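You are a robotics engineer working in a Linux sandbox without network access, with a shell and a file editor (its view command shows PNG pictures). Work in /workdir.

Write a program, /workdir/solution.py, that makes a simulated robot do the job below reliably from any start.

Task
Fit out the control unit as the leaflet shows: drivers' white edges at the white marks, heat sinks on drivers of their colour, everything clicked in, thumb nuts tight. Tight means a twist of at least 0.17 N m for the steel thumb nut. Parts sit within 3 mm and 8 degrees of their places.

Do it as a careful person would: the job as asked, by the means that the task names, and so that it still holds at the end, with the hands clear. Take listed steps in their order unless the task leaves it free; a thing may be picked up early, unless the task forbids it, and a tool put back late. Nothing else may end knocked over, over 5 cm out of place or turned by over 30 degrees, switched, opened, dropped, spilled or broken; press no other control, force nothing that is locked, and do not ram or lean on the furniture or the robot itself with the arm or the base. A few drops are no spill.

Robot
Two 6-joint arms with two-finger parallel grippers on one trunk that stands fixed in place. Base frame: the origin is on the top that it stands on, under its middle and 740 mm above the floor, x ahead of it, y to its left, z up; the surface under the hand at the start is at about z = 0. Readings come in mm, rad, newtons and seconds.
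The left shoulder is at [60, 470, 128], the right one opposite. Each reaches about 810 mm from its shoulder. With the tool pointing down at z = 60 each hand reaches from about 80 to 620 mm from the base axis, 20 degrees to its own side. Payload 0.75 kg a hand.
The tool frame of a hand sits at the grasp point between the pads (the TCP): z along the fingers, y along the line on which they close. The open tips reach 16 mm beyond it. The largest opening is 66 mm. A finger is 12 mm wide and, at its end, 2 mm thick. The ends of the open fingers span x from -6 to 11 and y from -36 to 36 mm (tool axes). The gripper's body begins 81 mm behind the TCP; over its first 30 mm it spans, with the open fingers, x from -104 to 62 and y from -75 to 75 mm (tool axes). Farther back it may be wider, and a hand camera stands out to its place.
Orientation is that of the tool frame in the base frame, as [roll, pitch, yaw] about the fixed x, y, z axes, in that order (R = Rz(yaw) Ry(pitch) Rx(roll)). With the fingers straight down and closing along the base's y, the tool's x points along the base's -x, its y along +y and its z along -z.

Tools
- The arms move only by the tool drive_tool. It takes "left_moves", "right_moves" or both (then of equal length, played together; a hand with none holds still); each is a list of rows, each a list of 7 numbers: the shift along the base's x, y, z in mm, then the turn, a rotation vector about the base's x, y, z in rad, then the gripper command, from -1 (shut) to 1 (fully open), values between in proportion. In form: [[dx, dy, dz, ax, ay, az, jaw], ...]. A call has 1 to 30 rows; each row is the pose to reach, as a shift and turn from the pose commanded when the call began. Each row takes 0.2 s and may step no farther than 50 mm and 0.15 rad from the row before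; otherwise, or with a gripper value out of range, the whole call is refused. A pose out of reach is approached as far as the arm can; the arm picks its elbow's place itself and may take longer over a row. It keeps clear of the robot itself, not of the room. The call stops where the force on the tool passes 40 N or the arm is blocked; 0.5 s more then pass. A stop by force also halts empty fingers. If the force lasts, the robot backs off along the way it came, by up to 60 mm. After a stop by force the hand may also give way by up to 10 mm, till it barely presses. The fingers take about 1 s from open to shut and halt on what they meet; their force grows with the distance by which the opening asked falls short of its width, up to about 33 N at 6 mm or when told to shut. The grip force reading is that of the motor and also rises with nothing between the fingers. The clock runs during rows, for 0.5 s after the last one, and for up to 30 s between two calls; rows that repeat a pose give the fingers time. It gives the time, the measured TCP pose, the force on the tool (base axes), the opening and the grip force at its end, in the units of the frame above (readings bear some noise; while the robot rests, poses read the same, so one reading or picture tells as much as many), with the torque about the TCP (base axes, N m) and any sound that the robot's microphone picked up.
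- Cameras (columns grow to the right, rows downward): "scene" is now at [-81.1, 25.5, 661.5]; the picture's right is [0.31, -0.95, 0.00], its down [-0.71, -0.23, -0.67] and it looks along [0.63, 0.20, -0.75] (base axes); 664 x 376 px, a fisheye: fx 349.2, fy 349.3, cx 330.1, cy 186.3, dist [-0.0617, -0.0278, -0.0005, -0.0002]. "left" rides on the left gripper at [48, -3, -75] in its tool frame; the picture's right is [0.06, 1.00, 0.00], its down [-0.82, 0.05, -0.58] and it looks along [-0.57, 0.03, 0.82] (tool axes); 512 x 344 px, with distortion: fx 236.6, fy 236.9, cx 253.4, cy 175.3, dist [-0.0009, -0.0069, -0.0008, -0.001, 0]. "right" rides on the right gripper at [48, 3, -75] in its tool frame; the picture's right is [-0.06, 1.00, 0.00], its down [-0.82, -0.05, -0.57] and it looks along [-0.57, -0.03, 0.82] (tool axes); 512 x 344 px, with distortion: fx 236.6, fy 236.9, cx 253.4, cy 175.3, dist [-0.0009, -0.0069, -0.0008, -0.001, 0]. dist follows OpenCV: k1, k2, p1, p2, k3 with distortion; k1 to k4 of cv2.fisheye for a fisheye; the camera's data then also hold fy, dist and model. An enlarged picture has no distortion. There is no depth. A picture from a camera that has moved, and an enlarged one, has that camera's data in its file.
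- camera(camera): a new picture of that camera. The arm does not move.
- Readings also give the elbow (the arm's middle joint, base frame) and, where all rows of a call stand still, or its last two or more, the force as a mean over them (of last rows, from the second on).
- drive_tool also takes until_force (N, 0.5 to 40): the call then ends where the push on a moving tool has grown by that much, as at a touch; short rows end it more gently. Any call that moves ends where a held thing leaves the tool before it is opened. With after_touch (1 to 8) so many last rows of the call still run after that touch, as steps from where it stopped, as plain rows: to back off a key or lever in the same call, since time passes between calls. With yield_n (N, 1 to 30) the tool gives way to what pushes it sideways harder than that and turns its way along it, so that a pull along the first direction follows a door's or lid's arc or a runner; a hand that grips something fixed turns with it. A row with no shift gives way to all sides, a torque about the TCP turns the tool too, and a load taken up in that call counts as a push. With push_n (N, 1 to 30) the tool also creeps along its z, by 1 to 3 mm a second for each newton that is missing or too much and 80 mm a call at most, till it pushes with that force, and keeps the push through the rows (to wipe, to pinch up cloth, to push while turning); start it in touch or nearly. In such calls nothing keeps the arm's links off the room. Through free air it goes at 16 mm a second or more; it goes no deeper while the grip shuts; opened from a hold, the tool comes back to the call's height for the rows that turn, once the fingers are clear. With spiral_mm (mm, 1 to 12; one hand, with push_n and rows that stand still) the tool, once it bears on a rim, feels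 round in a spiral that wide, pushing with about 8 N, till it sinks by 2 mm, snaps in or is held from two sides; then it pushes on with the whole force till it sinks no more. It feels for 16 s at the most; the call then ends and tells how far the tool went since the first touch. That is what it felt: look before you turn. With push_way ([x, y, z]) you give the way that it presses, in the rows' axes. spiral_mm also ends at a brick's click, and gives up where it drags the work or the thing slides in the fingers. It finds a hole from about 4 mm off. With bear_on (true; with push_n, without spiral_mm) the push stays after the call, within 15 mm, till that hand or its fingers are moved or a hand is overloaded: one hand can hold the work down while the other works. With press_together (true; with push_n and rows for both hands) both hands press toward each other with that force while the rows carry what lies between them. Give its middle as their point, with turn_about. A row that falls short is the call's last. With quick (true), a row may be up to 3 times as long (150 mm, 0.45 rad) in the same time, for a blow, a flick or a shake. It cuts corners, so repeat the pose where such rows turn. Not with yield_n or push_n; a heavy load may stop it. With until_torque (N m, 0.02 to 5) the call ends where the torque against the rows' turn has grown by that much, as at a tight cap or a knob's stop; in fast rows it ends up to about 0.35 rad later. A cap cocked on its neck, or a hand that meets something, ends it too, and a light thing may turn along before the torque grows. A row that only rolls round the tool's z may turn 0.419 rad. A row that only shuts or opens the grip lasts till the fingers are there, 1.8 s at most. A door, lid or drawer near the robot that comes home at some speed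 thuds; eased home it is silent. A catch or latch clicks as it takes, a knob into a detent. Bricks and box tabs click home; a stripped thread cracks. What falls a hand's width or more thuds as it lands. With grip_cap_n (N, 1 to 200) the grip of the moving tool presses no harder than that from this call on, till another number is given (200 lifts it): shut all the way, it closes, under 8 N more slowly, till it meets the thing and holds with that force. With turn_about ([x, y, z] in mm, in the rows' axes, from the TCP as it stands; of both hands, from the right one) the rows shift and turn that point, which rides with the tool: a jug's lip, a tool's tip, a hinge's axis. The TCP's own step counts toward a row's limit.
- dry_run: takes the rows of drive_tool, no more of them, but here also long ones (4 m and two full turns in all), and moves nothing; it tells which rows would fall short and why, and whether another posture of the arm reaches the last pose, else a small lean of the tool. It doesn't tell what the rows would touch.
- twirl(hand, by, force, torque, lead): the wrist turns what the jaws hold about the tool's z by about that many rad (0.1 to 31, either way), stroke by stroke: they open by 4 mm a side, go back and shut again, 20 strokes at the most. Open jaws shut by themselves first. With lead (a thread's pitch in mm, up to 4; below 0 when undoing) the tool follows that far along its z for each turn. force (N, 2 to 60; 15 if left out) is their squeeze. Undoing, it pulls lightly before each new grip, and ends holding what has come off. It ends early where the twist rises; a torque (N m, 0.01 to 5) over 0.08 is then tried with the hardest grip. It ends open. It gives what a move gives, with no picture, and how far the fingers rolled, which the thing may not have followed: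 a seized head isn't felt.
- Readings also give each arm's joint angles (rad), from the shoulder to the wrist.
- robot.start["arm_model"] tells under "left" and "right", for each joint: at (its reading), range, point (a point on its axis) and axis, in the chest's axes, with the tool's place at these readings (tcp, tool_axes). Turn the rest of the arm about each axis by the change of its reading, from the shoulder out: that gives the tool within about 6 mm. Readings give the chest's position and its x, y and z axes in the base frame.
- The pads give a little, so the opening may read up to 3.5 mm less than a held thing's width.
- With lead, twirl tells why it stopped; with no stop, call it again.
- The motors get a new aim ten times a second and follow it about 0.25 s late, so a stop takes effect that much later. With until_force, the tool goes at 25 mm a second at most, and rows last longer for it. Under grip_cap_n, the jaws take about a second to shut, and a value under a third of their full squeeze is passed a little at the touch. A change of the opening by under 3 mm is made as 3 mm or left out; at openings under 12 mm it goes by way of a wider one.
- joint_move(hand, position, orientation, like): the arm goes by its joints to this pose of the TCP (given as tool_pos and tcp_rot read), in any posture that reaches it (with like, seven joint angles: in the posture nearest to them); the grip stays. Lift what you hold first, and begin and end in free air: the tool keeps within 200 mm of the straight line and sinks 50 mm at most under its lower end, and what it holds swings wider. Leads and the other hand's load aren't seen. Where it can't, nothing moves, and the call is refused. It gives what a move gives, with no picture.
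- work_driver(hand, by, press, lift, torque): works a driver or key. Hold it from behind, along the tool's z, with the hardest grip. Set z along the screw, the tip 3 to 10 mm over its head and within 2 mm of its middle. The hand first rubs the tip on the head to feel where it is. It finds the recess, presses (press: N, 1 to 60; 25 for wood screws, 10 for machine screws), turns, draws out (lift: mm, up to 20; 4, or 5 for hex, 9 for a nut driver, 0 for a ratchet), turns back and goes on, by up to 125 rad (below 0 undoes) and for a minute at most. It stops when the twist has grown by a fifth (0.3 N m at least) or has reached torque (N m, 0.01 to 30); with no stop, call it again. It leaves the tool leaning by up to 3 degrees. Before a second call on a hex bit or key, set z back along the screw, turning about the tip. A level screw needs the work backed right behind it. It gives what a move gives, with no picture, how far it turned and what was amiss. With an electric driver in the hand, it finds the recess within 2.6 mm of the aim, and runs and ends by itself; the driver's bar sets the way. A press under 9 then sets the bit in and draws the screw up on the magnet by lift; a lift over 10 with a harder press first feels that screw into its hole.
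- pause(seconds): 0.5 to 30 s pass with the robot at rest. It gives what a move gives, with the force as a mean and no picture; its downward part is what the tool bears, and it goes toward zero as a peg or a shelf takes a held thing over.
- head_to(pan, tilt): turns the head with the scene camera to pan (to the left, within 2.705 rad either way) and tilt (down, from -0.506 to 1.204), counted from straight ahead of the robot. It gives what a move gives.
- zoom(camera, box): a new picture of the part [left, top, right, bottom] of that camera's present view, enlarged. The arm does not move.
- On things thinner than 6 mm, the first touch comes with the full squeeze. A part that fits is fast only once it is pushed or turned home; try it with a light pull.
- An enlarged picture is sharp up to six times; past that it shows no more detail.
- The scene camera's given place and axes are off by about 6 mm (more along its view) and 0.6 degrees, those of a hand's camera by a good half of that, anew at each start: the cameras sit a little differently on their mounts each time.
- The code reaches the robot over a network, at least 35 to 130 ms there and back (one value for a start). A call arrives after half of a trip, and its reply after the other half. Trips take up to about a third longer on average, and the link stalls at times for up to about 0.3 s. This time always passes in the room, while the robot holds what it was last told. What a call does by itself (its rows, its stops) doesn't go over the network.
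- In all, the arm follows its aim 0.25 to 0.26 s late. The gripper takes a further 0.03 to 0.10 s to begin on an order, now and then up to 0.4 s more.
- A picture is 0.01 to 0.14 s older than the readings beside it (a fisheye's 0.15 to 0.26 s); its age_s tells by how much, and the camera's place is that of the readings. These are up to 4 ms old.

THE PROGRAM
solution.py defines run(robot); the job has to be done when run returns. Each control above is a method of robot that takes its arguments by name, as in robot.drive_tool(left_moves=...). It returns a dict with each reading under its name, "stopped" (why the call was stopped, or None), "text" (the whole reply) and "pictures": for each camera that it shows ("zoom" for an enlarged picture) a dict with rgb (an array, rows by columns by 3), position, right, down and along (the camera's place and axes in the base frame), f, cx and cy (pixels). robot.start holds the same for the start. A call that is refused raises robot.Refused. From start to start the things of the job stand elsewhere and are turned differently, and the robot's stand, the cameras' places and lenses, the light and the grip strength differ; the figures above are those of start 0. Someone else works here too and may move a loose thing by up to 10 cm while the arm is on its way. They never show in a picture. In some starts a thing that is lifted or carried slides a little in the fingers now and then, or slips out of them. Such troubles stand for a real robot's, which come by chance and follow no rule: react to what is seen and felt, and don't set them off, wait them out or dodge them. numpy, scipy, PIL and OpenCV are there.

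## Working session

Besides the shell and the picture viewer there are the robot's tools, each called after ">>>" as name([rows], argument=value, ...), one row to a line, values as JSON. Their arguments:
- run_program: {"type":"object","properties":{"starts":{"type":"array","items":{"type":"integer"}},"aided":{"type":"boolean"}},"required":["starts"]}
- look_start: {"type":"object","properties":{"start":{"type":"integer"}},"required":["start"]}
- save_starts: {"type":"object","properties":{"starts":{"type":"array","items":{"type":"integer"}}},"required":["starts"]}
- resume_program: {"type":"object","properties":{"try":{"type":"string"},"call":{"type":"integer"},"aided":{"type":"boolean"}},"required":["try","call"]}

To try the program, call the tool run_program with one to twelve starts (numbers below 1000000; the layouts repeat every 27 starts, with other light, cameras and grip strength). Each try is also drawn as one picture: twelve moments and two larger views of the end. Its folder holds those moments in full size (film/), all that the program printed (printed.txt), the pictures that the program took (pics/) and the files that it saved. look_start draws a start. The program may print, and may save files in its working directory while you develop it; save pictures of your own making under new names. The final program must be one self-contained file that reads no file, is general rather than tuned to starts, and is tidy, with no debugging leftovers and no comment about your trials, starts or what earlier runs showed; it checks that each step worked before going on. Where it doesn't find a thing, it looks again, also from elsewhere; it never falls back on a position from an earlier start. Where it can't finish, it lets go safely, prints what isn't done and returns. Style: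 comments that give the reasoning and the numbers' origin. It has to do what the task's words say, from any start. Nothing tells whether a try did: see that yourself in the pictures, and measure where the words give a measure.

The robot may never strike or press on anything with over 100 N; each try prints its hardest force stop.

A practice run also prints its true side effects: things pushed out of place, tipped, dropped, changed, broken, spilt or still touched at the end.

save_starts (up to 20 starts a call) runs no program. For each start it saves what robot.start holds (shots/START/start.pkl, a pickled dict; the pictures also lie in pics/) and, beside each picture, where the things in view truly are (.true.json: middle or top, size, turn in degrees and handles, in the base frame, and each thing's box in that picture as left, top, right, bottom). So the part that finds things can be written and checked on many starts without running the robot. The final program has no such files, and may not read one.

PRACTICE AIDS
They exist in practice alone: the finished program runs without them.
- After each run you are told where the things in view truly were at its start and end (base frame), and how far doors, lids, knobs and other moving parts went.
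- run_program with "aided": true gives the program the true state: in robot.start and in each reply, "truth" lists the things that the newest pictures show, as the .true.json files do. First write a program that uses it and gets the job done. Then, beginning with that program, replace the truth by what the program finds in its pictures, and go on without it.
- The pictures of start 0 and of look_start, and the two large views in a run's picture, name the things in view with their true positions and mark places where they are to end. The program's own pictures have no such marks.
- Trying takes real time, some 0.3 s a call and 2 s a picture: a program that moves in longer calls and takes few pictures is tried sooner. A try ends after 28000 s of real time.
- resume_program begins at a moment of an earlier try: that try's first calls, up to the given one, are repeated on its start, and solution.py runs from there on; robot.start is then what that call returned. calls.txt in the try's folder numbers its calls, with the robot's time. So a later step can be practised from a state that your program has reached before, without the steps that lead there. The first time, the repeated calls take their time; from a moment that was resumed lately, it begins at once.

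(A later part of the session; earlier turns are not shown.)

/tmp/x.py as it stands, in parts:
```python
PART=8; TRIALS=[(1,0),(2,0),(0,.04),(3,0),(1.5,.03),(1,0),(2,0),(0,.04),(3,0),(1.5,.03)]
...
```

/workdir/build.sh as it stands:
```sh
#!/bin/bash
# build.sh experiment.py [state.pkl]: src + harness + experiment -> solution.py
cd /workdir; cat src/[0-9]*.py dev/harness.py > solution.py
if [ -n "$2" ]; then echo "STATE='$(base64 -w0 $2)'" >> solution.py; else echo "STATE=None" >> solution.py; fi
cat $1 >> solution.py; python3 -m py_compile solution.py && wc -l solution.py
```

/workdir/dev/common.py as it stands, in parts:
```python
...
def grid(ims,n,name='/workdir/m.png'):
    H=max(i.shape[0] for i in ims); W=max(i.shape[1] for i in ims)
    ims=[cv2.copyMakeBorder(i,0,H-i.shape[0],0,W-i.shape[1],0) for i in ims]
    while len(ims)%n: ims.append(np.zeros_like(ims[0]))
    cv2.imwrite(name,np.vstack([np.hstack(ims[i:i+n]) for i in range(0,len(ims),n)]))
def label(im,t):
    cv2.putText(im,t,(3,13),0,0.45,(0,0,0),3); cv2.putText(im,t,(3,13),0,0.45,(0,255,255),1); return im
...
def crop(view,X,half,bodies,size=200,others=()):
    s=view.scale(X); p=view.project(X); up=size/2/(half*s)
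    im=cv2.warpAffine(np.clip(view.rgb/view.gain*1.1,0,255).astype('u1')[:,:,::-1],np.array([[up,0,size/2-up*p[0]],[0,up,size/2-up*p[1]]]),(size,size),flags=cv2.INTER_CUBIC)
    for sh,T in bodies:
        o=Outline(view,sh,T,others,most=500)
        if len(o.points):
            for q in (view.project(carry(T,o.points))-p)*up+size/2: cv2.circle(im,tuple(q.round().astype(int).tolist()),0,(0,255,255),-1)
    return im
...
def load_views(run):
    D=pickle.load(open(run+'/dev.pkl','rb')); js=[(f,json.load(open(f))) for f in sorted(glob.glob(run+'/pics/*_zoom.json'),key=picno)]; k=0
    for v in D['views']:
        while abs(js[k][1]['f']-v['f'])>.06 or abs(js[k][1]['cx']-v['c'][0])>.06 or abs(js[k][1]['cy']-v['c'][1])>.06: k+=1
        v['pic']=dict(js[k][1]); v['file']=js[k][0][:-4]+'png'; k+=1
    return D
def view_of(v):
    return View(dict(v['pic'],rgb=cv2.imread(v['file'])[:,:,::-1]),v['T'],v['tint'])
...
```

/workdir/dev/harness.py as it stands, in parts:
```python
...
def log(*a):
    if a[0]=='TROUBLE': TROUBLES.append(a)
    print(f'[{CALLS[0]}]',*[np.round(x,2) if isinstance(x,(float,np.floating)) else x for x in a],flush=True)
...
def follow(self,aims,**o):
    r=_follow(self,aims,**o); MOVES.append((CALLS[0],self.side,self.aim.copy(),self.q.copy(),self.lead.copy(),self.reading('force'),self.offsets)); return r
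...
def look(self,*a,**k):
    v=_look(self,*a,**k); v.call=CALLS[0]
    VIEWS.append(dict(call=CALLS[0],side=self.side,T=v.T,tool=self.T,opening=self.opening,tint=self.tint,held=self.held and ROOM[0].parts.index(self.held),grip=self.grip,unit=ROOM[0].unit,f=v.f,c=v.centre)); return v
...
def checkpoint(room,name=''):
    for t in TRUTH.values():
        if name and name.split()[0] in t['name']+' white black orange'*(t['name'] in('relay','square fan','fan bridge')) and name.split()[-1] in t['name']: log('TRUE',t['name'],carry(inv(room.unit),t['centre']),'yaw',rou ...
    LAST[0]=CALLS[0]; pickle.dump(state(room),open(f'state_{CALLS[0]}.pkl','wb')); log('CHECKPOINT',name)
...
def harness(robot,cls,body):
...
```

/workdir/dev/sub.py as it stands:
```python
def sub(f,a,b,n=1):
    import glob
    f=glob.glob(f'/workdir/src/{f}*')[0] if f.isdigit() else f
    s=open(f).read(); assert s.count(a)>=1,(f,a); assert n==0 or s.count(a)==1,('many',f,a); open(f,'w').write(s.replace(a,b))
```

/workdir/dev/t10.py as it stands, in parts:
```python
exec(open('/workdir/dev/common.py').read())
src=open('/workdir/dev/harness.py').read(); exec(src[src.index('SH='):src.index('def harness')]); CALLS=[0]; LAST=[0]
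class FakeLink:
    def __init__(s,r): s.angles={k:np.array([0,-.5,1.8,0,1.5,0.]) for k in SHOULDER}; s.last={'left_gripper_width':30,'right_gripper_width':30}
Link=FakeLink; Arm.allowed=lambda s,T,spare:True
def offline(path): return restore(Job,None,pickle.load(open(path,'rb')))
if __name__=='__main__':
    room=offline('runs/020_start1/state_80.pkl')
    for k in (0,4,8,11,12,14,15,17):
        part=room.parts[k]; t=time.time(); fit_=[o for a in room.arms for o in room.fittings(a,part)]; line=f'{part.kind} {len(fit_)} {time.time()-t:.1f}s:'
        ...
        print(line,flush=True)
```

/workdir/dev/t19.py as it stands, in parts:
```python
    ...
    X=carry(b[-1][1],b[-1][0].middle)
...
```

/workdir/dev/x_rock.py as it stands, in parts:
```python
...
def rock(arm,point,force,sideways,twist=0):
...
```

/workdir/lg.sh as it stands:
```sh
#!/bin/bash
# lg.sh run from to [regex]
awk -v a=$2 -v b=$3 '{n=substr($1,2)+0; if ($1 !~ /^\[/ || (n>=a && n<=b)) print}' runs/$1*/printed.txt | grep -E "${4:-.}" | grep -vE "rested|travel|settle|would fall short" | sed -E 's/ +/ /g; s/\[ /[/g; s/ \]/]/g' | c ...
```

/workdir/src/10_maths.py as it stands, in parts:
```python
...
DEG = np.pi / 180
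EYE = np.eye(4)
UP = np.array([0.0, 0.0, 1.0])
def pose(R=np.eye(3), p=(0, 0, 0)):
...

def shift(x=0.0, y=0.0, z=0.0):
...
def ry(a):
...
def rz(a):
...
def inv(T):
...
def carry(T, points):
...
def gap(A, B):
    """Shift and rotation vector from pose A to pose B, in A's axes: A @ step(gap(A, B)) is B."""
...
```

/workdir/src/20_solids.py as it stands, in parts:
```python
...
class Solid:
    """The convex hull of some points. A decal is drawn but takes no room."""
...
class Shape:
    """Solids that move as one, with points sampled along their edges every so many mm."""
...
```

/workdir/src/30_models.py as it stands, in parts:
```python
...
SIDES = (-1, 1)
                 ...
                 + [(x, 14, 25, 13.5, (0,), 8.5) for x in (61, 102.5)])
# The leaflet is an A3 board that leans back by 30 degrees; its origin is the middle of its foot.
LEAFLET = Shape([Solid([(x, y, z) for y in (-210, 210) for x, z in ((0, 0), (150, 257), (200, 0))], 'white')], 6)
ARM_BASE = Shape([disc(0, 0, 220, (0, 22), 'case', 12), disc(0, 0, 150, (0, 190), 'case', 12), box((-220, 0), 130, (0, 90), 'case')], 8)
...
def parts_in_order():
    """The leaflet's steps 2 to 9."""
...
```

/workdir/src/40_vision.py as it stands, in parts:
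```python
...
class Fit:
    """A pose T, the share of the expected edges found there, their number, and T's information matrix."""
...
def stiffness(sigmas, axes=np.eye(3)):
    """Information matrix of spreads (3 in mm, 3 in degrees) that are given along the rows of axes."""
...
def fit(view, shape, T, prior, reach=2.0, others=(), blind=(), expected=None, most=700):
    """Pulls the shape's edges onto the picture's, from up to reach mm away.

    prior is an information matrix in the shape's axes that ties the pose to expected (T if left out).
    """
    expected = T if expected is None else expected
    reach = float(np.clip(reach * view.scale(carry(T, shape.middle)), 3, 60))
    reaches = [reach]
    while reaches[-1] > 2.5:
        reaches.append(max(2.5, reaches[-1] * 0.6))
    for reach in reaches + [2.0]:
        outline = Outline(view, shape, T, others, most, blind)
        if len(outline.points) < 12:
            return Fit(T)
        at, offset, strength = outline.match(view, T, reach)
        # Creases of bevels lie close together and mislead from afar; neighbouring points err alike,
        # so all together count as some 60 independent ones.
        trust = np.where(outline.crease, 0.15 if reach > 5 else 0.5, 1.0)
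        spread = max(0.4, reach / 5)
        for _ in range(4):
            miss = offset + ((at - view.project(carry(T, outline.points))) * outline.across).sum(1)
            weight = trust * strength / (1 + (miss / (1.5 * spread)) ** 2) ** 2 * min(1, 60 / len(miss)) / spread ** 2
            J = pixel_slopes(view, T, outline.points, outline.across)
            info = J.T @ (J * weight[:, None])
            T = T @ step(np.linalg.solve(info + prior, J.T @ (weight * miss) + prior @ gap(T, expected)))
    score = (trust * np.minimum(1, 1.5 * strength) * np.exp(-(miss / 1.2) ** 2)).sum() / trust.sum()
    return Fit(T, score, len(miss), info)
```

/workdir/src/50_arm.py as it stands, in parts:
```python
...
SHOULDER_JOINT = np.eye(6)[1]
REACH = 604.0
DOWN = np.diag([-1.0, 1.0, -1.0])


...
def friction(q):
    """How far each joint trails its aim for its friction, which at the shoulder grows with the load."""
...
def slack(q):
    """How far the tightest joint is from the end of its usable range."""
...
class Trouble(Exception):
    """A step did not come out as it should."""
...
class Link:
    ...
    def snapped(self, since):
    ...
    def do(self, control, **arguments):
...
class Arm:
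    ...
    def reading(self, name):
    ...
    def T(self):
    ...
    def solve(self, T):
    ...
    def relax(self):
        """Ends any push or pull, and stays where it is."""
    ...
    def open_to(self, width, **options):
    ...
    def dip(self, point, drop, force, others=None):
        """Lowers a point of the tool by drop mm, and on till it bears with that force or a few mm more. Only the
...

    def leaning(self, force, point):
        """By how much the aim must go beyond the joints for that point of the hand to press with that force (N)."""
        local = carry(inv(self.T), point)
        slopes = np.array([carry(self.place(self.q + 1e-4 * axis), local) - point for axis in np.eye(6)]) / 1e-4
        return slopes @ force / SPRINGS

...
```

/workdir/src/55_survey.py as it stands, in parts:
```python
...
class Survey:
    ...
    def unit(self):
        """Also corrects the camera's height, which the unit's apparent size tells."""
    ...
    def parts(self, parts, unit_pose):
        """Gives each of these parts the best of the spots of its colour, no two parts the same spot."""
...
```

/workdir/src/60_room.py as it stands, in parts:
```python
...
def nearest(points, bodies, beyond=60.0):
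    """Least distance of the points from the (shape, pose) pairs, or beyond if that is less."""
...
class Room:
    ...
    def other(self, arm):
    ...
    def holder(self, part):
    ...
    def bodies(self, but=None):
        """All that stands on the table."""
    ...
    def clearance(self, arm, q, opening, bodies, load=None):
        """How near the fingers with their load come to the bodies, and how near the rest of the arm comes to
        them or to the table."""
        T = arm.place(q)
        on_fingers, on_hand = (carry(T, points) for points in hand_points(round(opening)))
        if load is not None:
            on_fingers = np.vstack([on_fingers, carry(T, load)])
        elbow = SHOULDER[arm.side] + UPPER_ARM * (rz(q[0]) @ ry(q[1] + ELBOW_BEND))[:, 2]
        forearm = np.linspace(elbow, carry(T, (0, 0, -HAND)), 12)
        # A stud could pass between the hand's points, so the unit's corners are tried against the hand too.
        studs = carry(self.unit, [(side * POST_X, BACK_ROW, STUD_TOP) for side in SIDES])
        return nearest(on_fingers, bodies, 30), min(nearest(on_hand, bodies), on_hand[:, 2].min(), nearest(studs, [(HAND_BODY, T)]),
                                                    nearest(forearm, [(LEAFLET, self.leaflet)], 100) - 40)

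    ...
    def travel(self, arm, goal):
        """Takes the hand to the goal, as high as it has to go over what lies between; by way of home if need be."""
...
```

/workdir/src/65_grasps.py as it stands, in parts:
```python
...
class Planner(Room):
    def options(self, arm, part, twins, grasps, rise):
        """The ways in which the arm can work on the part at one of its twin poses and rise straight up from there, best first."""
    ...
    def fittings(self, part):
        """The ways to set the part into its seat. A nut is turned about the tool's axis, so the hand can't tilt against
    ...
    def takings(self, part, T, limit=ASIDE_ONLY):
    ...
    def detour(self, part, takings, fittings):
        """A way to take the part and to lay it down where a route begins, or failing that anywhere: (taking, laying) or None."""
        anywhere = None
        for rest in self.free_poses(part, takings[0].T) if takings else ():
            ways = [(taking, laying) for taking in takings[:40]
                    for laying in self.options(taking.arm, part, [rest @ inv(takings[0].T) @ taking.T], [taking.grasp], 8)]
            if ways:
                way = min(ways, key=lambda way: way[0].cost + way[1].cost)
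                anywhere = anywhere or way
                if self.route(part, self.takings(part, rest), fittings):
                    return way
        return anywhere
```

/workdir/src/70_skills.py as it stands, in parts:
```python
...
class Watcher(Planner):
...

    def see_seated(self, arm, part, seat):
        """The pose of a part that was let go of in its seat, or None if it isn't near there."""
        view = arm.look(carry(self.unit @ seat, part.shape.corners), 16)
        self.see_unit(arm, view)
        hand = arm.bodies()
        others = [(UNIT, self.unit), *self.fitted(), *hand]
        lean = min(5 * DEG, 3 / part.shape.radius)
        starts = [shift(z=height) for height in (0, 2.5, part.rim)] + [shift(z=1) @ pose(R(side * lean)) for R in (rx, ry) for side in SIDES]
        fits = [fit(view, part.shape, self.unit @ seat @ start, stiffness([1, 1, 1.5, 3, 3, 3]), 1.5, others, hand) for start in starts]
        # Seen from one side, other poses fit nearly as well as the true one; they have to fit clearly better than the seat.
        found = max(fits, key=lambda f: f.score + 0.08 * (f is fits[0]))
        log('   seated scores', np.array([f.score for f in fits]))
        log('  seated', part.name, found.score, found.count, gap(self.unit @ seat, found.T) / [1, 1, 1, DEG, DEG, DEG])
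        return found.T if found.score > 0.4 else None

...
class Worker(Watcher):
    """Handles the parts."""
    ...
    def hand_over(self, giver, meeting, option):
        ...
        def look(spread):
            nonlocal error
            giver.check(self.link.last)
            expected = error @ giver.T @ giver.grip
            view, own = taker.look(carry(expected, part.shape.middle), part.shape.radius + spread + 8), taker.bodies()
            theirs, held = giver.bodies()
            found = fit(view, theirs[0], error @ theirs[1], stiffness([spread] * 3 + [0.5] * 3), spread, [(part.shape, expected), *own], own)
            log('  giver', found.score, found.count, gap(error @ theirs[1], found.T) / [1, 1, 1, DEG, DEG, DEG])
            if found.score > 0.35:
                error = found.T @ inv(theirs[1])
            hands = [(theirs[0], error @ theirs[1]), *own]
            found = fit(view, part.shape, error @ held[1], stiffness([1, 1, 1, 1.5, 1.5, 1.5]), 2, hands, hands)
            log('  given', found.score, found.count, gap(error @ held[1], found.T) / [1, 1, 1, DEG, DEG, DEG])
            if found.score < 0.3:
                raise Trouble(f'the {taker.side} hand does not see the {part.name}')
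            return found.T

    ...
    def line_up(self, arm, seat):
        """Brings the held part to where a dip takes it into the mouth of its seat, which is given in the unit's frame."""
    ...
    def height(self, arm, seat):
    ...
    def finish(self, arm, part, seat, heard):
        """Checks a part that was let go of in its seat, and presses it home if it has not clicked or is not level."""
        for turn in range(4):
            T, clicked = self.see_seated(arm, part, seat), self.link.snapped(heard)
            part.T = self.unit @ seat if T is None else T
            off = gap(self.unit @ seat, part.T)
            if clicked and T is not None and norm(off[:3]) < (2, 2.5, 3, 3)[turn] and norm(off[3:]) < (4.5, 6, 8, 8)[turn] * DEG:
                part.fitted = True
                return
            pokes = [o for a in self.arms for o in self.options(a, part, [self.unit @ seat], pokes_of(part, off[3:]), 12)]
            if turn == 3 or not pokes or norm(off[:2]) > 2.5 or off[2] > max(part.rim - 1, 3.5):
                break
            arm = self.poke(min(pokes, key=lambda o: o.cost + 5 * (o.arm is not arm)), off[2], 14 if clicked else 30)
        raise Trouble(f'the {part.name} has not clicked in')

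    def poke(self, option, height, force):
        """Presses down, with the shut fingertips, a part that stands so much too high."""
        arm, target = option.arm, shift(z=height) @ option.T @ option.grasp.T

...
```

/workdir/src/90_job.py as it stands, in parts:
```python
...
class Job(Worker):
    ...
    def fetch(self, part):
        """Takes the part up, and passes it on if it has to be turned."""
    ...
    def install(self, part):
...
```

View /workdir/m.png

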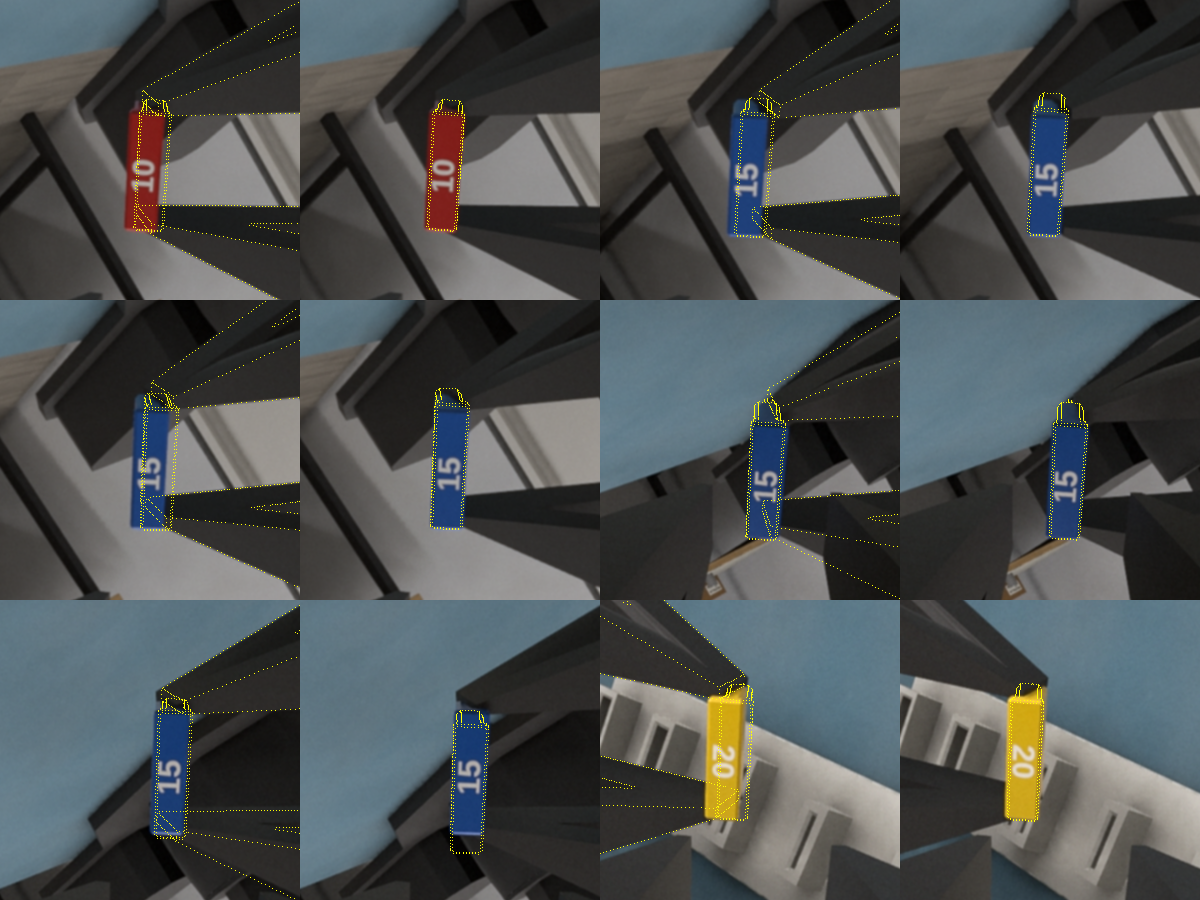

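```bash
cd /workdir && W=130 ./lg.sh 050_start12 955 987 '^\[' | grep -vE "trim|before|scores" | head -40; W=130 ./lg.sh 050_start5 984 1018 '^\[' | grep -E "seated w|HEARD|press|height" | head -30
```

```text
[955] height [0.11 0.48 6.36 0.45 0.42 -0.14] [-2.6, 5.2, 3.3]
[956] height [0.11 0.48 6.26 0.45 0.42 -0.14] [-1.6, 4.0, 5.7]
[957] press 8 [0.6, 1.2, 9.2] [296.03 168.94 70.69]
[957] height [0.23 0.37 5.76 0.41 0.38 -0.14] [0.6, 1.2, 9.2]
[959] SPIRAL t: 1277.0
[959] height [0.87 -1.3 4.15 1.11 1.4 -0.71] [2.4, 0.7, 7.2]
[960] press 8 [1.3, 2.5, 17.2] [295.19 170.9 69.06]
[961] press 13 [3.1, 0.5, 25.6] [295.16 170.98 68.86]
[962] press 18 [4.2, -0.7, 29.0] [295.07 171.55 68.36]
[963] press 22 [7.6, -5.8, 32.8] [295.19 173.12 66.35]
[964] STOPPED drive_tool stopped in row 3 (left hand): the force on the tool passed its limit at 40 N (the readings are from after
[965] height [0.92 -3.29 1.24 1.69 0.57 0.73] [-0.4, 0.8, 0.9]
[967] sounds []
[968] unit 0.66 559 [0.52 -0.71 0.18 0.09 -0.01 0.19] z -0.2
[968] seated white relay 0.6 643 [0.27 -0.65 2.39 6.79 0.13 0.62]
[977] press 8 [-0.4, -0.6, 8.7] [295.1 158.51 77.82]
[978] press 14 [0.5, -3.8, 13.4] [293.74 156.9 76.93]
[979] press 20 [1.1, -5.5, 18.6] [291.88 155.66 75.94]
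[980] press 26 [1.6, -4.3, 28.9] [292.02 155.54 75.64]
[981] HEARD snap
[981] press 32 [6.4, -9.1, 37.0] [292.23 155.99 75.54]
[986] unit 0.73 710 [0.13 -0.26 -0.02 -0.08 -0. 0.01] z -0.23
[986] seated white relay 0.67 643 [0.79 -0.15 1.67 0.09 4.67 0.12]
[987] TRUE relay [8. -38.93 61.24] yaw 180 tilt 6
[987] CHECKPOINT white relay
[987] PLAN green block 2 left 1 20.96 24.7 left 20.96 21.56
[984] height [0.03 0.98 5.74 0.93 -0.43 0.39] [-3.9, 0.5, 4.9]
[985] height [0.03 0.98 5.74 0.93 -0.43 0.39] [-2.4, 1.4, 6.9]
[986] press 8 [2.8, -1.9, 12.7] [325.67 293.75 70.19]
[986] height [0.01 0.86 5.35 0.88 -0.39 0.38] [2.8, -1.9, 12.7]
[988] height [0.01 -1.28 3.06 3.38 -0.62 -0.21] [10.0, 2.8, 7.2]
[989] press 8 [8.9, 3.3, 20.7] [322.72 293.44 67.73]
[990] press 13 [9.2, 3.0, 25.2] [322.19 293.59 67.46]
[991] press 18 [6.3, 4.0, 26.2] [319.88 293.21 66.15]
[992] press 22 [14.0, 0.6, 31.8] [319.33 293.32 65.51]
[993] press 26 [12.7, 2.5, 31.8] [318.89 293.43 65.11]
[994] press 30 [14.9, -0.1, 33.1] [316.99 293.21 61.62]
[995] height [-0.01 -7.71 -3.43 1.73 -0.98 2.48] [7.3, 4.2, 6.9]
[998] seated white relay 0.45 643 [0.1 -1.23 3.51 10.28 -0.32 1.6]
[1008] press 8 [2.4, 0.6, 11.2] [334.12 293.84 79.07]
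[1009] press 14 [3.1, 0.2, 16.3] [335.23 294.51 78.54]
[1010] press 20 [6.4, -0.1, 20.2] [337.44 296.08 77.13]
[1011] press 26 [7.2, -2.3, 28.5] [338.6 296.51 75.23]
[1012] HEARD snap
[1012] press 32 [6.2, -4.3, 32.7] [338.96 295.33 75.07]
[1017] seated white relay 0.57 545 [-0.13 -0.86 2.12 -4.2 -1.72 1.25]
```

```bash
cd /workdir && W=130 ./lg.sh 050_start13 1018 1050 '^\[' | grep -E "seated|HEARD|press|height|held" | head -30; echo; W=130 ./lg.sh 050_start3 780 825 '^\[' | grep -E "seated y|HEARD|press|height|held" | head -30; rm -f m.png; python3 dev/t19.py 050_start13 971 1019,1032 10 18
```

```text
[1019] held yellow fuse 0.65 158 [-0.06 -0.23 -0.18 0.05 -3.12 0.32] opening 3.8
[1020] height [-0.06 -0.81 5.42 -0.06 -0.09 0.16] [-1.2, 2.3, 3.5]
[1021] height [0.23 -0.93 4.42 -0. -0.07 0.16] [-2.4, 3.4, 5.6]
[1022] press 8 [-0.3, 0.1, 8.7] [298.21 89.62 58.33]
[1022] height [-0.02 -0.69 3.51 0.01 -0.11 0.07] [-0.3, 0.1, 8.7]
[1022] height [-0.02 -0.69 3.51 0.01 -0.11 0.07] [-0.3, 0.1, 8.7]
[1023] press 8 [0.3, -0.1, 11.3] [298.21 89.62 58.33]
[1024] press 13 [0.3, -4.1, 15.9] [298.21 89.62 58.23]
[1025] press 18 [3.3, -6.0, 21.5] [298.2 89.55 58.16]
[1026] press 22 [3.8, -7.8, 27.4] [298.23 89.47 57.98]
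[1027] press 26 [4.6, -8.5, 25.7] [298.03 89.06 57.8]
[1028] press 30 [6.1, -11.7, 29.6] [297.97 88.96 57.31]
[1029] height [0.14 -0.18 2.91 -0.25 0.63 -0.44] [1.7, -0.9, 2.0]
[1032] seated scores [0.27 0.31 0.36 0.34 0.29 0.31 0.33]
[1032] seated yellow fuse 0.36 328 [0.2 0.02 7.02 0.42 0.77 -3.05]
[1042] press 8 [0.6, -0.3, 15.5] [300.56 89.35 71.02]
[1043] press 14 [1.4, 1.3, 19.4] [301.72 91.38 69.93]
[1044] press 20 [0.4, 0.6, 28.4] [302.55 94.28 68.08]
[1045] press 26 [4.8, -5.4, 37.1] [302.44 94.75 67.67]
[1050] seated scores [0.29 0.36 0.64 0.37 0.29 0.47 0.15]
[1050] seated yellow fuse 0.64 326 [-0.06 -0.16 7.16 -0.55 -4.07 -1.83]

[782] held yellow fuse 0.67 141 [0.24 -0.07 -0.93 -0.29 -0.19 -0.14] opening 3.7
[783] height [0.14 0.34 4.06 -0.74 0.4 -1.] [-9.8, 9.9, 1.7]
[783] height [0.14 0.34 4.06 -0.74 0.4 -1.] [-9.8, 9.9, 1.7]
[783] height [0.14 0.34 4.06 -0.74 0.4 -1.] [-9.8, 9.9, 1.7]
[783] height [0.14 0.34 4.06 -0.74 0.4 -1.] [-9.8, 9.9, 1.7]
[784] press 8 [1.2, -1.5, 13.3] [435.01 61.89 59.8]
[785] press 13 [-6.7, 7.8, 13.1] [435.07 61.93 59.7]
[786] press 18 [1.4, -1.3, 21.1] [435.07 62.02 59.7]
[787] press 22 [10.0, -10.9, 29.7] [435.16 62.11 59.6]
[788] press 26 [6.5, -6.8, 29.7] [435.47 61.91 59.22]
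[789] press 30 [7.2, -8.5, 32.2] [435.99 62.13 58.41]
[790] height [0.26 -0.35 2.38 -0.72 0.77 -0.82] [11.6, -12.5, 5.0]
[793] seated yellow fuse 0.64 271 [0.09 -0.35 2.85 -3.56 0.46 -0.4]
[800] press 8 [-1.1, 0.8, 12.3] [441.64 61.2 68.8]
[801] press 14 [0.1, 0.9, 17.0] [444.99 64.93 66.63]
[802] press 20 [-1.4, 2.3, 20.4] [444.99 64.94 66.73]
[803] press 26 [10.6, -12.3, 36.7] [445. 65.02 66.63]
[808] seated yellow fuse 0.4 262 [0.62 -1.17 6.48 -0.9 0.52 1.42]
[816] press 8 [5.9, -7.8, 17.5] [435.19 60.31 68.65]
[817] press 14 [6.9, -9.5, 22.3] [435.11 60.29 68.65]
[818] press 20 [7.6, -10.9, 30.1] [435.14 60.16 68.65]
[819] HEARD snap
[819] press 26 [7.3, -10.7, 34.1] [432.41 60.06 64.36]
[824] seated yellow fuse 0.71 313 [-0.36 -0.04 -0.51 -0.14 0.82 -1.21]
```

View /workdir/m.png

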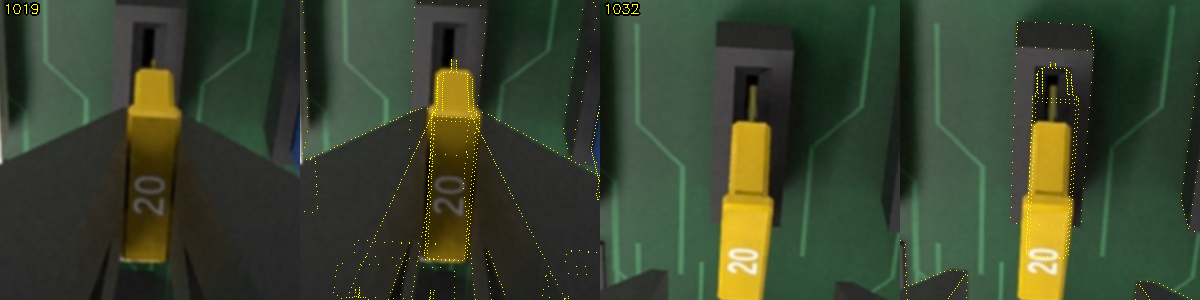

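```bash
cd /workdir && cat > dev/x_side.py <<'E'
LIMIT[0]=900
def side_view(room,eye,point,way,distance=200):
    best=[]
    for el in (20,25,30,35):
        for az in (0,10,-10,20,-20):
            for roll in np.arange(-180,180,15):
                s=rz(az*DEG)@way*np.cos(el*DEG)-UP*np.sin(el*DEG)
                F=Rotation.align_vectors([s],[UP])[0].as_matrix()@rz(roll*DEG); R=F@ry(16*DEG)
                q=eye.solve(pose(R,point-distance*s-R@eye.eye[:3,3]))
                if slack(q)>0.1 and min(room.clearance(eye,q,66,room.bodies()))>20: best.append((el+abs(az)*1.5+abs(q[3]),q))
    return min(best,key=lambda e:e[0])
def body(room):
    part=room.parts[PART]
    while not room.holder(part): room.fetch(part)
    arm=room.holder(part); eye=room.other(arm)
    o=[o for o in room.fittings(part) if o.arm is arm and o.grasp.number==arm.grasp.number][0]; seat=inv(room.unit)@o.T
    room.line_up(arm,seat)
    at=carry(room.unit@seat,(0,0,5)); c,q=side_view(room,eye,at,room.unit[:3,0]*np.sign(room.unit[1,0])); log('SIDE',c)
    eye.open_to(66); room.travel(eye,q); eye.follow([q]*3)
    g=lambda: gap(room.unit@seat,arm.T@arm.grip)/[1,1,1,DEG,DEG,DEG]
    f=lambda h:' '.join('%.1f'%x for x in h)
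    def shot(tag):
        eye.look(at,20); arm.look(at,20); log('SHOT',tag,f(g()),'|',f(arm.reading('force')))
    point=arm.grip[:3,3]; shot('hover')
    arm.dip(point,max(room.height(arm,seat)-part.rim,0),4); shot(4)
    for force in (6,8,11,14,18,22,26):
        arm.dip(point,0,force); shot(force)
        if room.link.snapped(0): break
    arm.relax(); shot('relax'); arm.held=None; arm.open_to(14); shot('open')
    print(' '*2500)
def run(robot): harness(robot,Job,body)
E
(echo PART=8; cat dev/x_side.py) > /tmp/x.py; ./build.sh /tmp/x.py runs/051_start5/state_545.pkl
```

```text
2305 solution.py
```

>>> resume_program(try="051_start5", call=545)

```text
start 5: the program ran to its end; ended at 765 s after 47 calls; force stops 0; side effects: none; picture: runs/053_start5/film.png
truly, at the start (base frame, mm): control unit middle [336.0, 94.0, 47.0], turned -91.0 degrees; fan bridge middle [459.0, 385.0, 7.0], turned -95.0 degrees; red motor driver middle [226.0, 267.0, 7.0], turned -163.0 degrees; green motor driver middle [200.0, 322.0, 7.0], turned 93.0 degrees; blue motor driver middle [192.0, 127.0, 7.0], turned -135.0 degrees; purple motor driver middle [146.0, 365.0, 7.0], turned 47.0 degrees; red heat sink middle [395.0, 276.0, 7.0], turned -70.0 degrees; green heat sink middle [354.0, 232.0, 7.0], turned 40.0 degrees; red blade fuse middle [428.0, -140.0, 3.0], turned 62.0 degrees; blue blade fuse middle [481.0, -21.0, 3.0], turned 119.0 degrees; yellow blade fuse middle [359.0, -188.0, 3.0], turned -68.0 degrees; relay middle [194.0, 35.0, 7.0], turned -75.0 degrees; green terminal block middle [339.0, -83.0, 6.0], turned 55.0 degrees; orange terminal block middle [147.0, -13.0, 6.0], turned 94.0 degrees; steel thumb nut middle [424.0, -75.0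, 7.0], turned 110.0 degrees; steel thumb nut middle [336.0, -254.0, 7.0], turned -6.0 degrees
truly, at the end (base frame, mm): control unit middle [336.0, 95.0, 47.0], turned -91.0 degrees; fan bridge middle [459.0, 385.0, 7.0], turned -95.0 degrees; red motor driver middle [359.0, 149.0, 52.0], turned -91.0 degrees; green motor driver middle [358.0, 113.0, 52.0], turned -91.0 degrees; blue motor driver middle [357.0, 77.0, 52.0], turned -91.0 degrees; purple motor driver middle [357.0, 41.0, 53.0], turned -91.0 degrees; red heat sink middle [360.0, 149.0, 65.0], turned 90.0 degrees; green heat sink middle [360.0, 113.0, 65.0], turned 90.0 degrees; blue heat sink middle [359.0, 77.0, 65.0], turned -91.0 degrees; purple heat sink middle [358.0, 41.0, 66.0], turned -92.0 degrees; red blade fuse middle [304.0, 165.0, 59.0], turned -90.0 degrees; relay middle [194.0, 35.0, 7.0], turned -75.0 degrees; green terminal block middle [339.0, -83.0, 6.0], turned 55.0 degrees; orange terminal block middle [147.0, -13.0, 6.0], turned 94.0 degrees; steel thumb nut middle [424.0, -75.0, 7.0], turned 110.0 degrees; steel thumb nut middle [336.0, -254.0, 7.0], turned -6.0 degrees
                                                                                                                                                                                                                                                                                                                                                                                                                                                                                                                                                                                                                                                                                                                                                                                                                                                                                                                                                                                                                                                                                                                                                                                                                                                              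                                                                                                                                                                                                                                                                                                                                                                                                                                                                                                                                                                                                                                                                                                                                                                                                                                                                                                                                                                                                                                                                                                                                                                                                                                                                                              
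[592] END real 51.4 cpu 3.65 sim 765.1
```

```bash
cd /workdir && W=130 ./lg.sh 053 545 600 'SHOT|SIDE|HEARD|EXC|held'; cat > dev/t23.py <<'E'
exec(open('/workdir/dev/t10.py').read().split("if __name__")[0])
run=glob.glob(f'/workdir/runs/{sys.argv[1]}*')[0]; D=load_views(run); side=sys.argv[2]; pick=eval(sys.argv[3]); half=float(sys.argv[4]); part=parts_in_order()[int(sys.argv[5])]
V=[v for v in D['views'] if v['side']==side]; ims=[]
for k in pick:
    v=V[k]; view=view_of(v); im=crop(view,carry(v['unit']@part.seat,(0,0,4)),half,[],300)
    ims.append(label(np.ascontiguousarray((255*(im/255.)**0.6).astype('u1')),str(v['call'])))
grid(ims,4)
E
rm -f m.png; python3 dev/t23.py 053 right "[0,1,2,3,4,6,8,10]" 20 8
```

```text
[552] held red fuse 0.52 160 [-0.34 0.27 1.1 0.38 -0.02 -0.03] opening 3.9
[552] held again 0.54 164 [-1.48 0.37 2.25 0.41 3.36 -0.51]
[556] held red fuse 0.49 161 [-0.27 0.35 0.86 0.5 0.23 -0.35] opening 3.9
[556] held again 0.54 155 [-1.57 0.31 2.66 1.42 1.72 0.19]
[556] SIDE 21.04
[562] SHOT hover -0.7 -1.1 10.9 -0.4 0.6 -0.1 | -1.7 0.6 0.7
[565] SHOT 4 -0.2 -1.0 6.4 -0.1 0.1 -0.1 | -1.4 2.5 3.8
[568] SHOT 6 -0.2 -1.1 5.4 0.1 -0.2 -0.1 | -5.4 5.9 4.2
[571] SHOT 8 -0.3 -1.2 5.1 0.2 -0.3 -0.1 | -4.9 6.3 6.1
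[574] SHOT 11 -0.3 -1.1 4.9 0.3 -0.4 -0.1 | -4.3 5.7 11.4
[577] SHOT 14 -0.3 -1.3 4.6 0.3 -0.7 -0.2 | -6.2 8.2 11.6
[580] SHOT 18 -0.3 -1.3 4.6 0.3 -0.7 -0.2 | -5.7 7.3 12.8
[583] SHOT 22 -0.3 -1.3 4.6 0.4 -0.9 -0.1 | -6.5 9.3 16.4
[586] SHOT 26 -0.4 -1.3 4.6 0.5 -1.0 -0.1 | -7.8 9.9 18.9
[589] SHOT relax -0.2 -1.3 4.6 0.6 -1.2 -0.2 | 1.7 -1.6 -0.7
[592] SHOT open -0.5 -1.4 4.7 0.5 -1.0 -0.2 | 0.8 -0.1 -0.3
```

View /workdir/m.png

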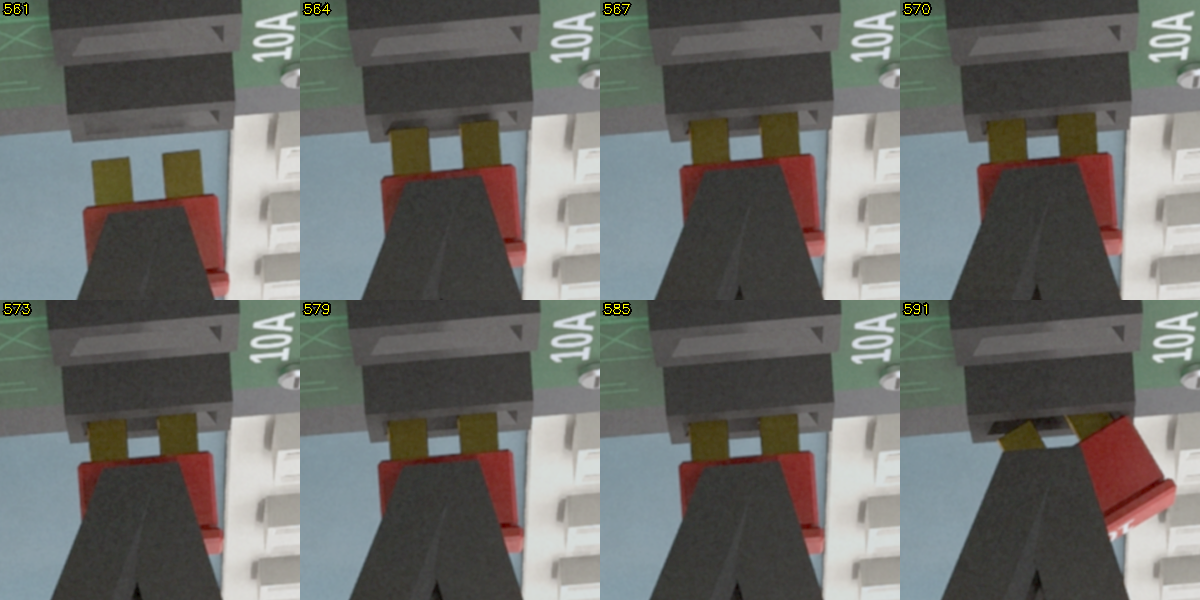

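```bash
cd /workdir && cat > /tmp/e.py <<'E'
exec(open('dev/sub.py').read())
# leaflet margins
sub('30','''# The leaflet is an A3 board that leans back by 30 degrees; its origin is the middle of its foot.
LEAFLET = Shape([Solid([(x, y, z) for y in (-210, 210)''','''# The leaflet is an A3 board that leans back by 30 degrees; its origin is the middle of its foot. Its ends are found
# less surely than its foot, so it is taken to be 15 mm longer at each.
LEAFLET = Shape([Solid([(x, y, z) for y in (-225, 225)''')
sub('60','nearest(forearm, [(LEAFLET, self.leaflet)], 100) - 40)','nearest(forearm, [(LEAFLET, self.leaflet)], 130) - 65)')
# many starts
sub('40','''    return Fit(T, score, len(miss), info)
''','''    return Fit(T, score, len(miss), info)


def best_fit(view, shape, starts, *how):
    """The best of the fits from these poses. Seen from one side, wrong poses fit nearly as well as the true one,
    so the others have to fit clearly better than the first, which is the likeliest."""
    fits = [fit(view, shape, T, *how) for T in starts]
    return max(fits, key=lambda found: found.score + 0.08 * (found is fits[0]))
''')
sub('70','''            found = fit(view, part.shape, error @ held[1], stiffness([1, 1, 1, 1.5, 1.5, 1.5]), 2, hands, hands)
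''','''            steps = itertools.product((0, -1.5, 1.5, -4, 4)[:3 if found.score > 0.35 and spread < 3 else 5], repeat=2)
            found = best_fit(view, part.shape, [shift(*view.T[:3, :2] @ s) @ error @ held[1] for s in steps],
                             stiffness([1, 1, 1, 1.5, 1.5, 1.5]), 1.5, hands, hands)
''')
sub('70','if found.score < 0.3:\n                raise Trouble(f\'the {taker.side}','if found.score < 0.25:\n                raise Trouble(f\'the {taker.side}')
# laying down
sub('65','''            ways = [(taking, laying) for taking in takings[:40]
                    for laying in self.options(taking.arm, part, [rest @ inv(takings[0].T) @ taking.T], [taking.grasp], 8)]''',
'''            # If the fingertips reach past the part, it is let go of up to 3 mm above the table.
            ways = [(taking, laying) for taking in takings[:40]
                    for laying in self.options(taking.arm, part, [shift(z=3) @ rest @ inv(takings[0].T) @ taking.T], [taking.grasp], 8)]''')
# rocking
sub('50','''    def leaning(self, force, point):''','''    def rock(self, point, force):
        """Presses down with that point of the tool while the wrist pushes it round in a circle and twists it to and fro."""
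        at, steps = carry(self.T, point), np.arange(1, 17)
        pressing = self.q + SHOULDER_JOINT * friction(self.q) + self.leaning(-UP * force, at)
        rounds = [self.leaning((ROCK_A + ROCK_B * force) * rz(1.05 * k)[:, 0], at) + np.eye(6)[5] * ROCK_T * np.sin(1.7 * k) for k in steps]
        self.follow([pressing, *(pressing + min(k / 2, 1, (17 - k) / 3) * aside for k, aside in zip(steps, rounds)), pressing])

    def leaning(self, force, point):''')
sub('50','REACH = 604.0\n','REACH = 604.0\nROCK_A, ROCK_B, ROCK_T = 0.5, 0.25, 0.02\n')
E
python3 /tmp/e.py; cat > dev/x_rock2.py <<'E'
LIMIT[0]=900
def feel_in(self,arm,seat):
    heard,rim,point=len(self.link.sounds),arm.held.rim,arm.grip[:3,3]
    g=lambda: gap(self.unit@seat,arm.T@arm.grip)/[1,1,1,DEG,DEG,DEG]
    f=lambda h:' '.join('%.1f'%x for x in h)
    arm.dip(point,max(self.height(arm,seat)-rim,0),4); log('  height',g(),arm.reading('force'))
    arm.dip(point,0,6); log('  height',g(),arm.reading('force'))
    for force in (8,10,12,12,14,14):
        if self.link.snapped(heard) or self.height(arm,seat)<2.6: break
        arm.rock(point,force); log('  height',g(),arm.reading('force'),'rock',force)
    return True
Worker.feel_in=feel_in
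def body(room):
    for k in range(8,14):
        part=room.parts[k]; room.install(part); room.link.do('pause',seconds=.5); checkpoint(room,part.name)
    print(' '*2500)
def run(robot): harness(robot,Job,body)
E
python3 - <<'E'
exec(open('/workdir/dev/sub.py').read())
sub('70','''        starts = [shift(z=height) for height in (0, 2.5, part.rim)] + [shift(z=1) @ pose(R(side * lean)) for R in (rx, ry) for side in SIDES]
        fits = [fit(view, part.shape, self.unit @ seat @ start, stiffness([1, 1, 1.5, 3, 3, 3]), 1.5, others, hand) for start in starts]
        # Seen from one side, other poses fit nearly as well as the true one; they have to fit clearly better than the seat.
        found = max(fits, key=lambda f: f.score + 0.08 * (f is fits[0]))
        log('   seated scores', np.array([f.score for f in fits]))
''','''        starts = [EYE] + [shift(z=1) @ pose(R(side * lean)) for R in (rx, ry) for side in SIDES]
        starts += [] if clicked else [shift(z=2.5), shift(z=part.rim)]
        found = best_fit(view, part.shape, [self.unit @ seat @ start for start in starts],
                         stiffness([1, 1, 0.6 if clicked else 1.5, 3, 3, 3]), 1.5, others, hand)
''')
sub('70','def see_seated(self, arm, part, seat):','def see_seated(self, arm, part, seat, clicked=False):')
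sub('70','''            T, clicked = self.see_seated(arm, part, seat), self.link.snapped(heard)
''','''            clicked = self.link.snapped(heard)
            T = self.see_seated(arm, part, seat, clicked)
''')
sub('70','''            arm = self.poke(min(pokes, key=lambda o: o.cost + 5 * (o.arm is not arm)), off[2], 14 if clicked else 30)
        raise Trouble(f'the {part.name} has not clicked in')
''','''            arm = self.poke(min(pokes, key=lambda o: o.cost + 5 * (o.arm is not arm)), off[2], 14 if clicked else 30)
        # What has clicked holds fast: pulling at it would only drag the unit.
        part.fitted = self.link.snapped(heard)
        if not part.fitted:
            raise Trouble(f'the {part.name} has not clicked in')
''')
E
./build.sh dev/x_rock2.py runs/051_start5/state_545.pkl
```

```text
2312 solution.py
```

>>> resume_program(try="051_start5", call=545, aided=true)

```text
start 5: the program ran to its end; ended at 1035 s after 173 calls; force stops 0; side effects: cu fuse1 is still touched; picture: runs/054_start5/film.png
truly, at the start (base frame, mm): control unit middle [336.0, 94.0, 47.0], turned -91.0 degrees; fan bridge middle [459.0, 385.0, 7.0], turned -95.0 degrees; red motor driver middle [226.0, 267.0, 7.0], turned -163.0 degrees; green motor driver middle [200.0, 322.0, 7.0], turned 93.0 degrees; blue motor driver middle [192.0, 127.0, 7.0], turned -135.0 degrees; purple motor driver middle [146.0, 365.0, 7.0], turned 47.0 degrees; red heat sink middle [395.0, 276.0, 7.0], turned -70.0 degrees; green heat sink middle [354.0, 232.0, 7.0], turned 40.0 degrees; red blade fuse middle [428.0, -140.0, 3.0], turned 62.0 degrees; blue blade fuse middle [481.0, -21.0, 3.0], turned 119.0 degrees; yellow blade fuse middle [359.0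, -188.0, 3.0], turned -68.0 degrees; relay middle [194.0, 35.0, 7.0], turned -75.0 degrees; green terminal block middle [339.0, -83.0, 6.0], turned 55.0 degrees; orange terminal block middle [147.0, -13.0, 6.0], turned 94.0 degrees; steel thumb nut middle [424.0, -75.0, 7.0], turned 110.0 degrees; steel thumb nut middle [336.0, -254.0, 7.0], turned -6.0 degrees
truly, at the end (base frame, mm): control unit middle [321.0, 125.0, 47.0], turned -95.0 degrees; fan bridge middle [459.0, 385.0, 7.0], turned -95.0 degrees; red motor driver middle [347.0, 177.0, 52.0], turned -95.0 degrees; green motor driver middle [344.0, 141.0, 52.0], turned -95.0 degrees; blue motor driver middle [341.0, 105.0, 52.0], turned -95.0 degrees; purple motor driver middle [338.0, 69.0, 53.0], turned -95.0 degrees; red heat sink middle [349.0, 177.0, 65.0], turned 86.0 degrees; blue heat sink middle [343.0, 105.0, 65.0], turned -95.0 degrees; purple heat sink middle [339.0, 69.0, 66.0], turned -95.0 degrees; red blade fuse middle [297.0, 197.0, 55.0], turned -95.0 degrees; blue blade fuse middle [321.0, 142.0, 228.0], turned -90.0 degrees; yellow blade fuse middle [359.0, -188.0, 3.0], turned -68.0 degrees; relay middle [194.0, 35.0, 7.0], turned -75.0 degrees; green terminal block middle [339.0, -83.0, 6.0], turned 55.0 degrees; orange terminal block middle [147.0, -13.0, 6.0], turned 94.0 degrees; steel thumb nut middle [424.0, -75.0, 7.0], turned 110.0 degrees
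  miss [0.12 4.68 0.01 2.12 1.24 0.91] 4.34
[699]       rested [ 2.05 -3.93 -2.67 -2.94  0.45  5.81] 17 [-0.75 -2.31 -8.08 10.18  2.62 -4.84]
[699]     settle [-0.72  0.36 -2.03] [0.17 0.01 0.02]
[699]     trim [ 4.71  0.74 -2.91]
[700]     trim [ 0.09 -0.2  -2.87]
[701]   unit 0.75 790 [-0.01  0.03 -0.    0.01  0.02 -0.  ] z 0.05
[701]   held blue fuse 0.28 115 [ 0.05 -0.27 -0.5  -1.22 -2.15  0.7 ] opening 3.7
[701]    before 0.28
[701]   held again 0.57 172 [  2.38  -0.26  -5.59  -0.64 -24.68   1.5 ]
[701] TROUBLE the blue fuse has slid in the fingers
[702]       rested [-0.   -0.16 -1.55 -0.   -0.29  0.01] 10 [ 0.14 -0.24 -3.74  0.    1.85  0.14]
[704]       rested [  0.65 -22.76  12.4    2.19  -2.18   2.64] 18 [ 0.07 -3.66 -8.61  8.47  2.63 -1.91]
[704] TROUBLE there is no room to lay the blue fuse down
[705]       rested [-0.01  0.75 -1.62  0.    0.87  0.03] 11 [ 0.12 -0.27 -3.93  0.    1.56  0.12]
[707]       rested [-2.21  2.7  -8.88  3.57  6.37 -0.74] 19 [  0.31 -20.23  -3.04   8.83   1.66  -0.81]
[707] TROUBLE there is no room to lay the blue fuse down
[708]       rested [-0.   -0.94  0.43  0.   -1.49  0.04] 12 [ 0.11  0.03 -4.16  0.    1.74  0.12]
[710] HEARD pop, thud
[710]       rested [-1.13 19.84 10.25 -7.42 -3.36  4.75] 20 [ -0.54 -18.14  -6.24   9.72   3.99  -1.04]
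[710] TROUBLE there is no room to lay the blue fuse down
[711]       rested [-0.    1.01 -1.16 -0.    1.15 -0.01] 13 [ 0.1  -0.32 -3.66  0.    1.05  0.13]
[713]       rested [-0.1   7.23  4.27 -6.91  1.44 -3.77] 21 [-0.94 -3.13 -2.03  5.03  2.51  0.81]
[713] TROUBLE there is no room to lay the blue fuse down
[714]       rested [-0.41  0.36 -0.63 -0.    0.26 -0.42] 14 [ 0.09  0.08 -3.8   0.    1.39  0.12]
[716]       rested [-0.98  7.1  -5.51 -4.39  6.47  4.67] 22 [-0.94 -0.23 -0.31  1.07  2.94 -0.66]
[716] TROUBLE there is no room to lay the blue fuse down
[717]       rested [-0.41 -0.92  0.07 -0.   -1.17 -2.37] 15 [-0.07  0.2  -3.77  0.    1.39 -0.05]
[718]       rested [-0.92  0.39  0.79 -0.52 -0.19  2.4 ] 23 [-1.27  2.49 -2.4  -0.65  5.28  1.15]
[718] TROUBLE there is no room to lay the blue fuse down
EXC ['File "solution.py", line 2292, in harness', 'File "solution.py", line 2310, in body', 'File "solution.py", line 2198, in install', 'File "solution.py", line 2192, in install', 'File "solution.py", line 2163, in deliver', 'File "solution.py", line 2153, in put_aside', '<run_path>.Trouble: there is no room to lay the blue fuse down']
[718] END real 270.2 cpu 50.92 sim 1034.8
```

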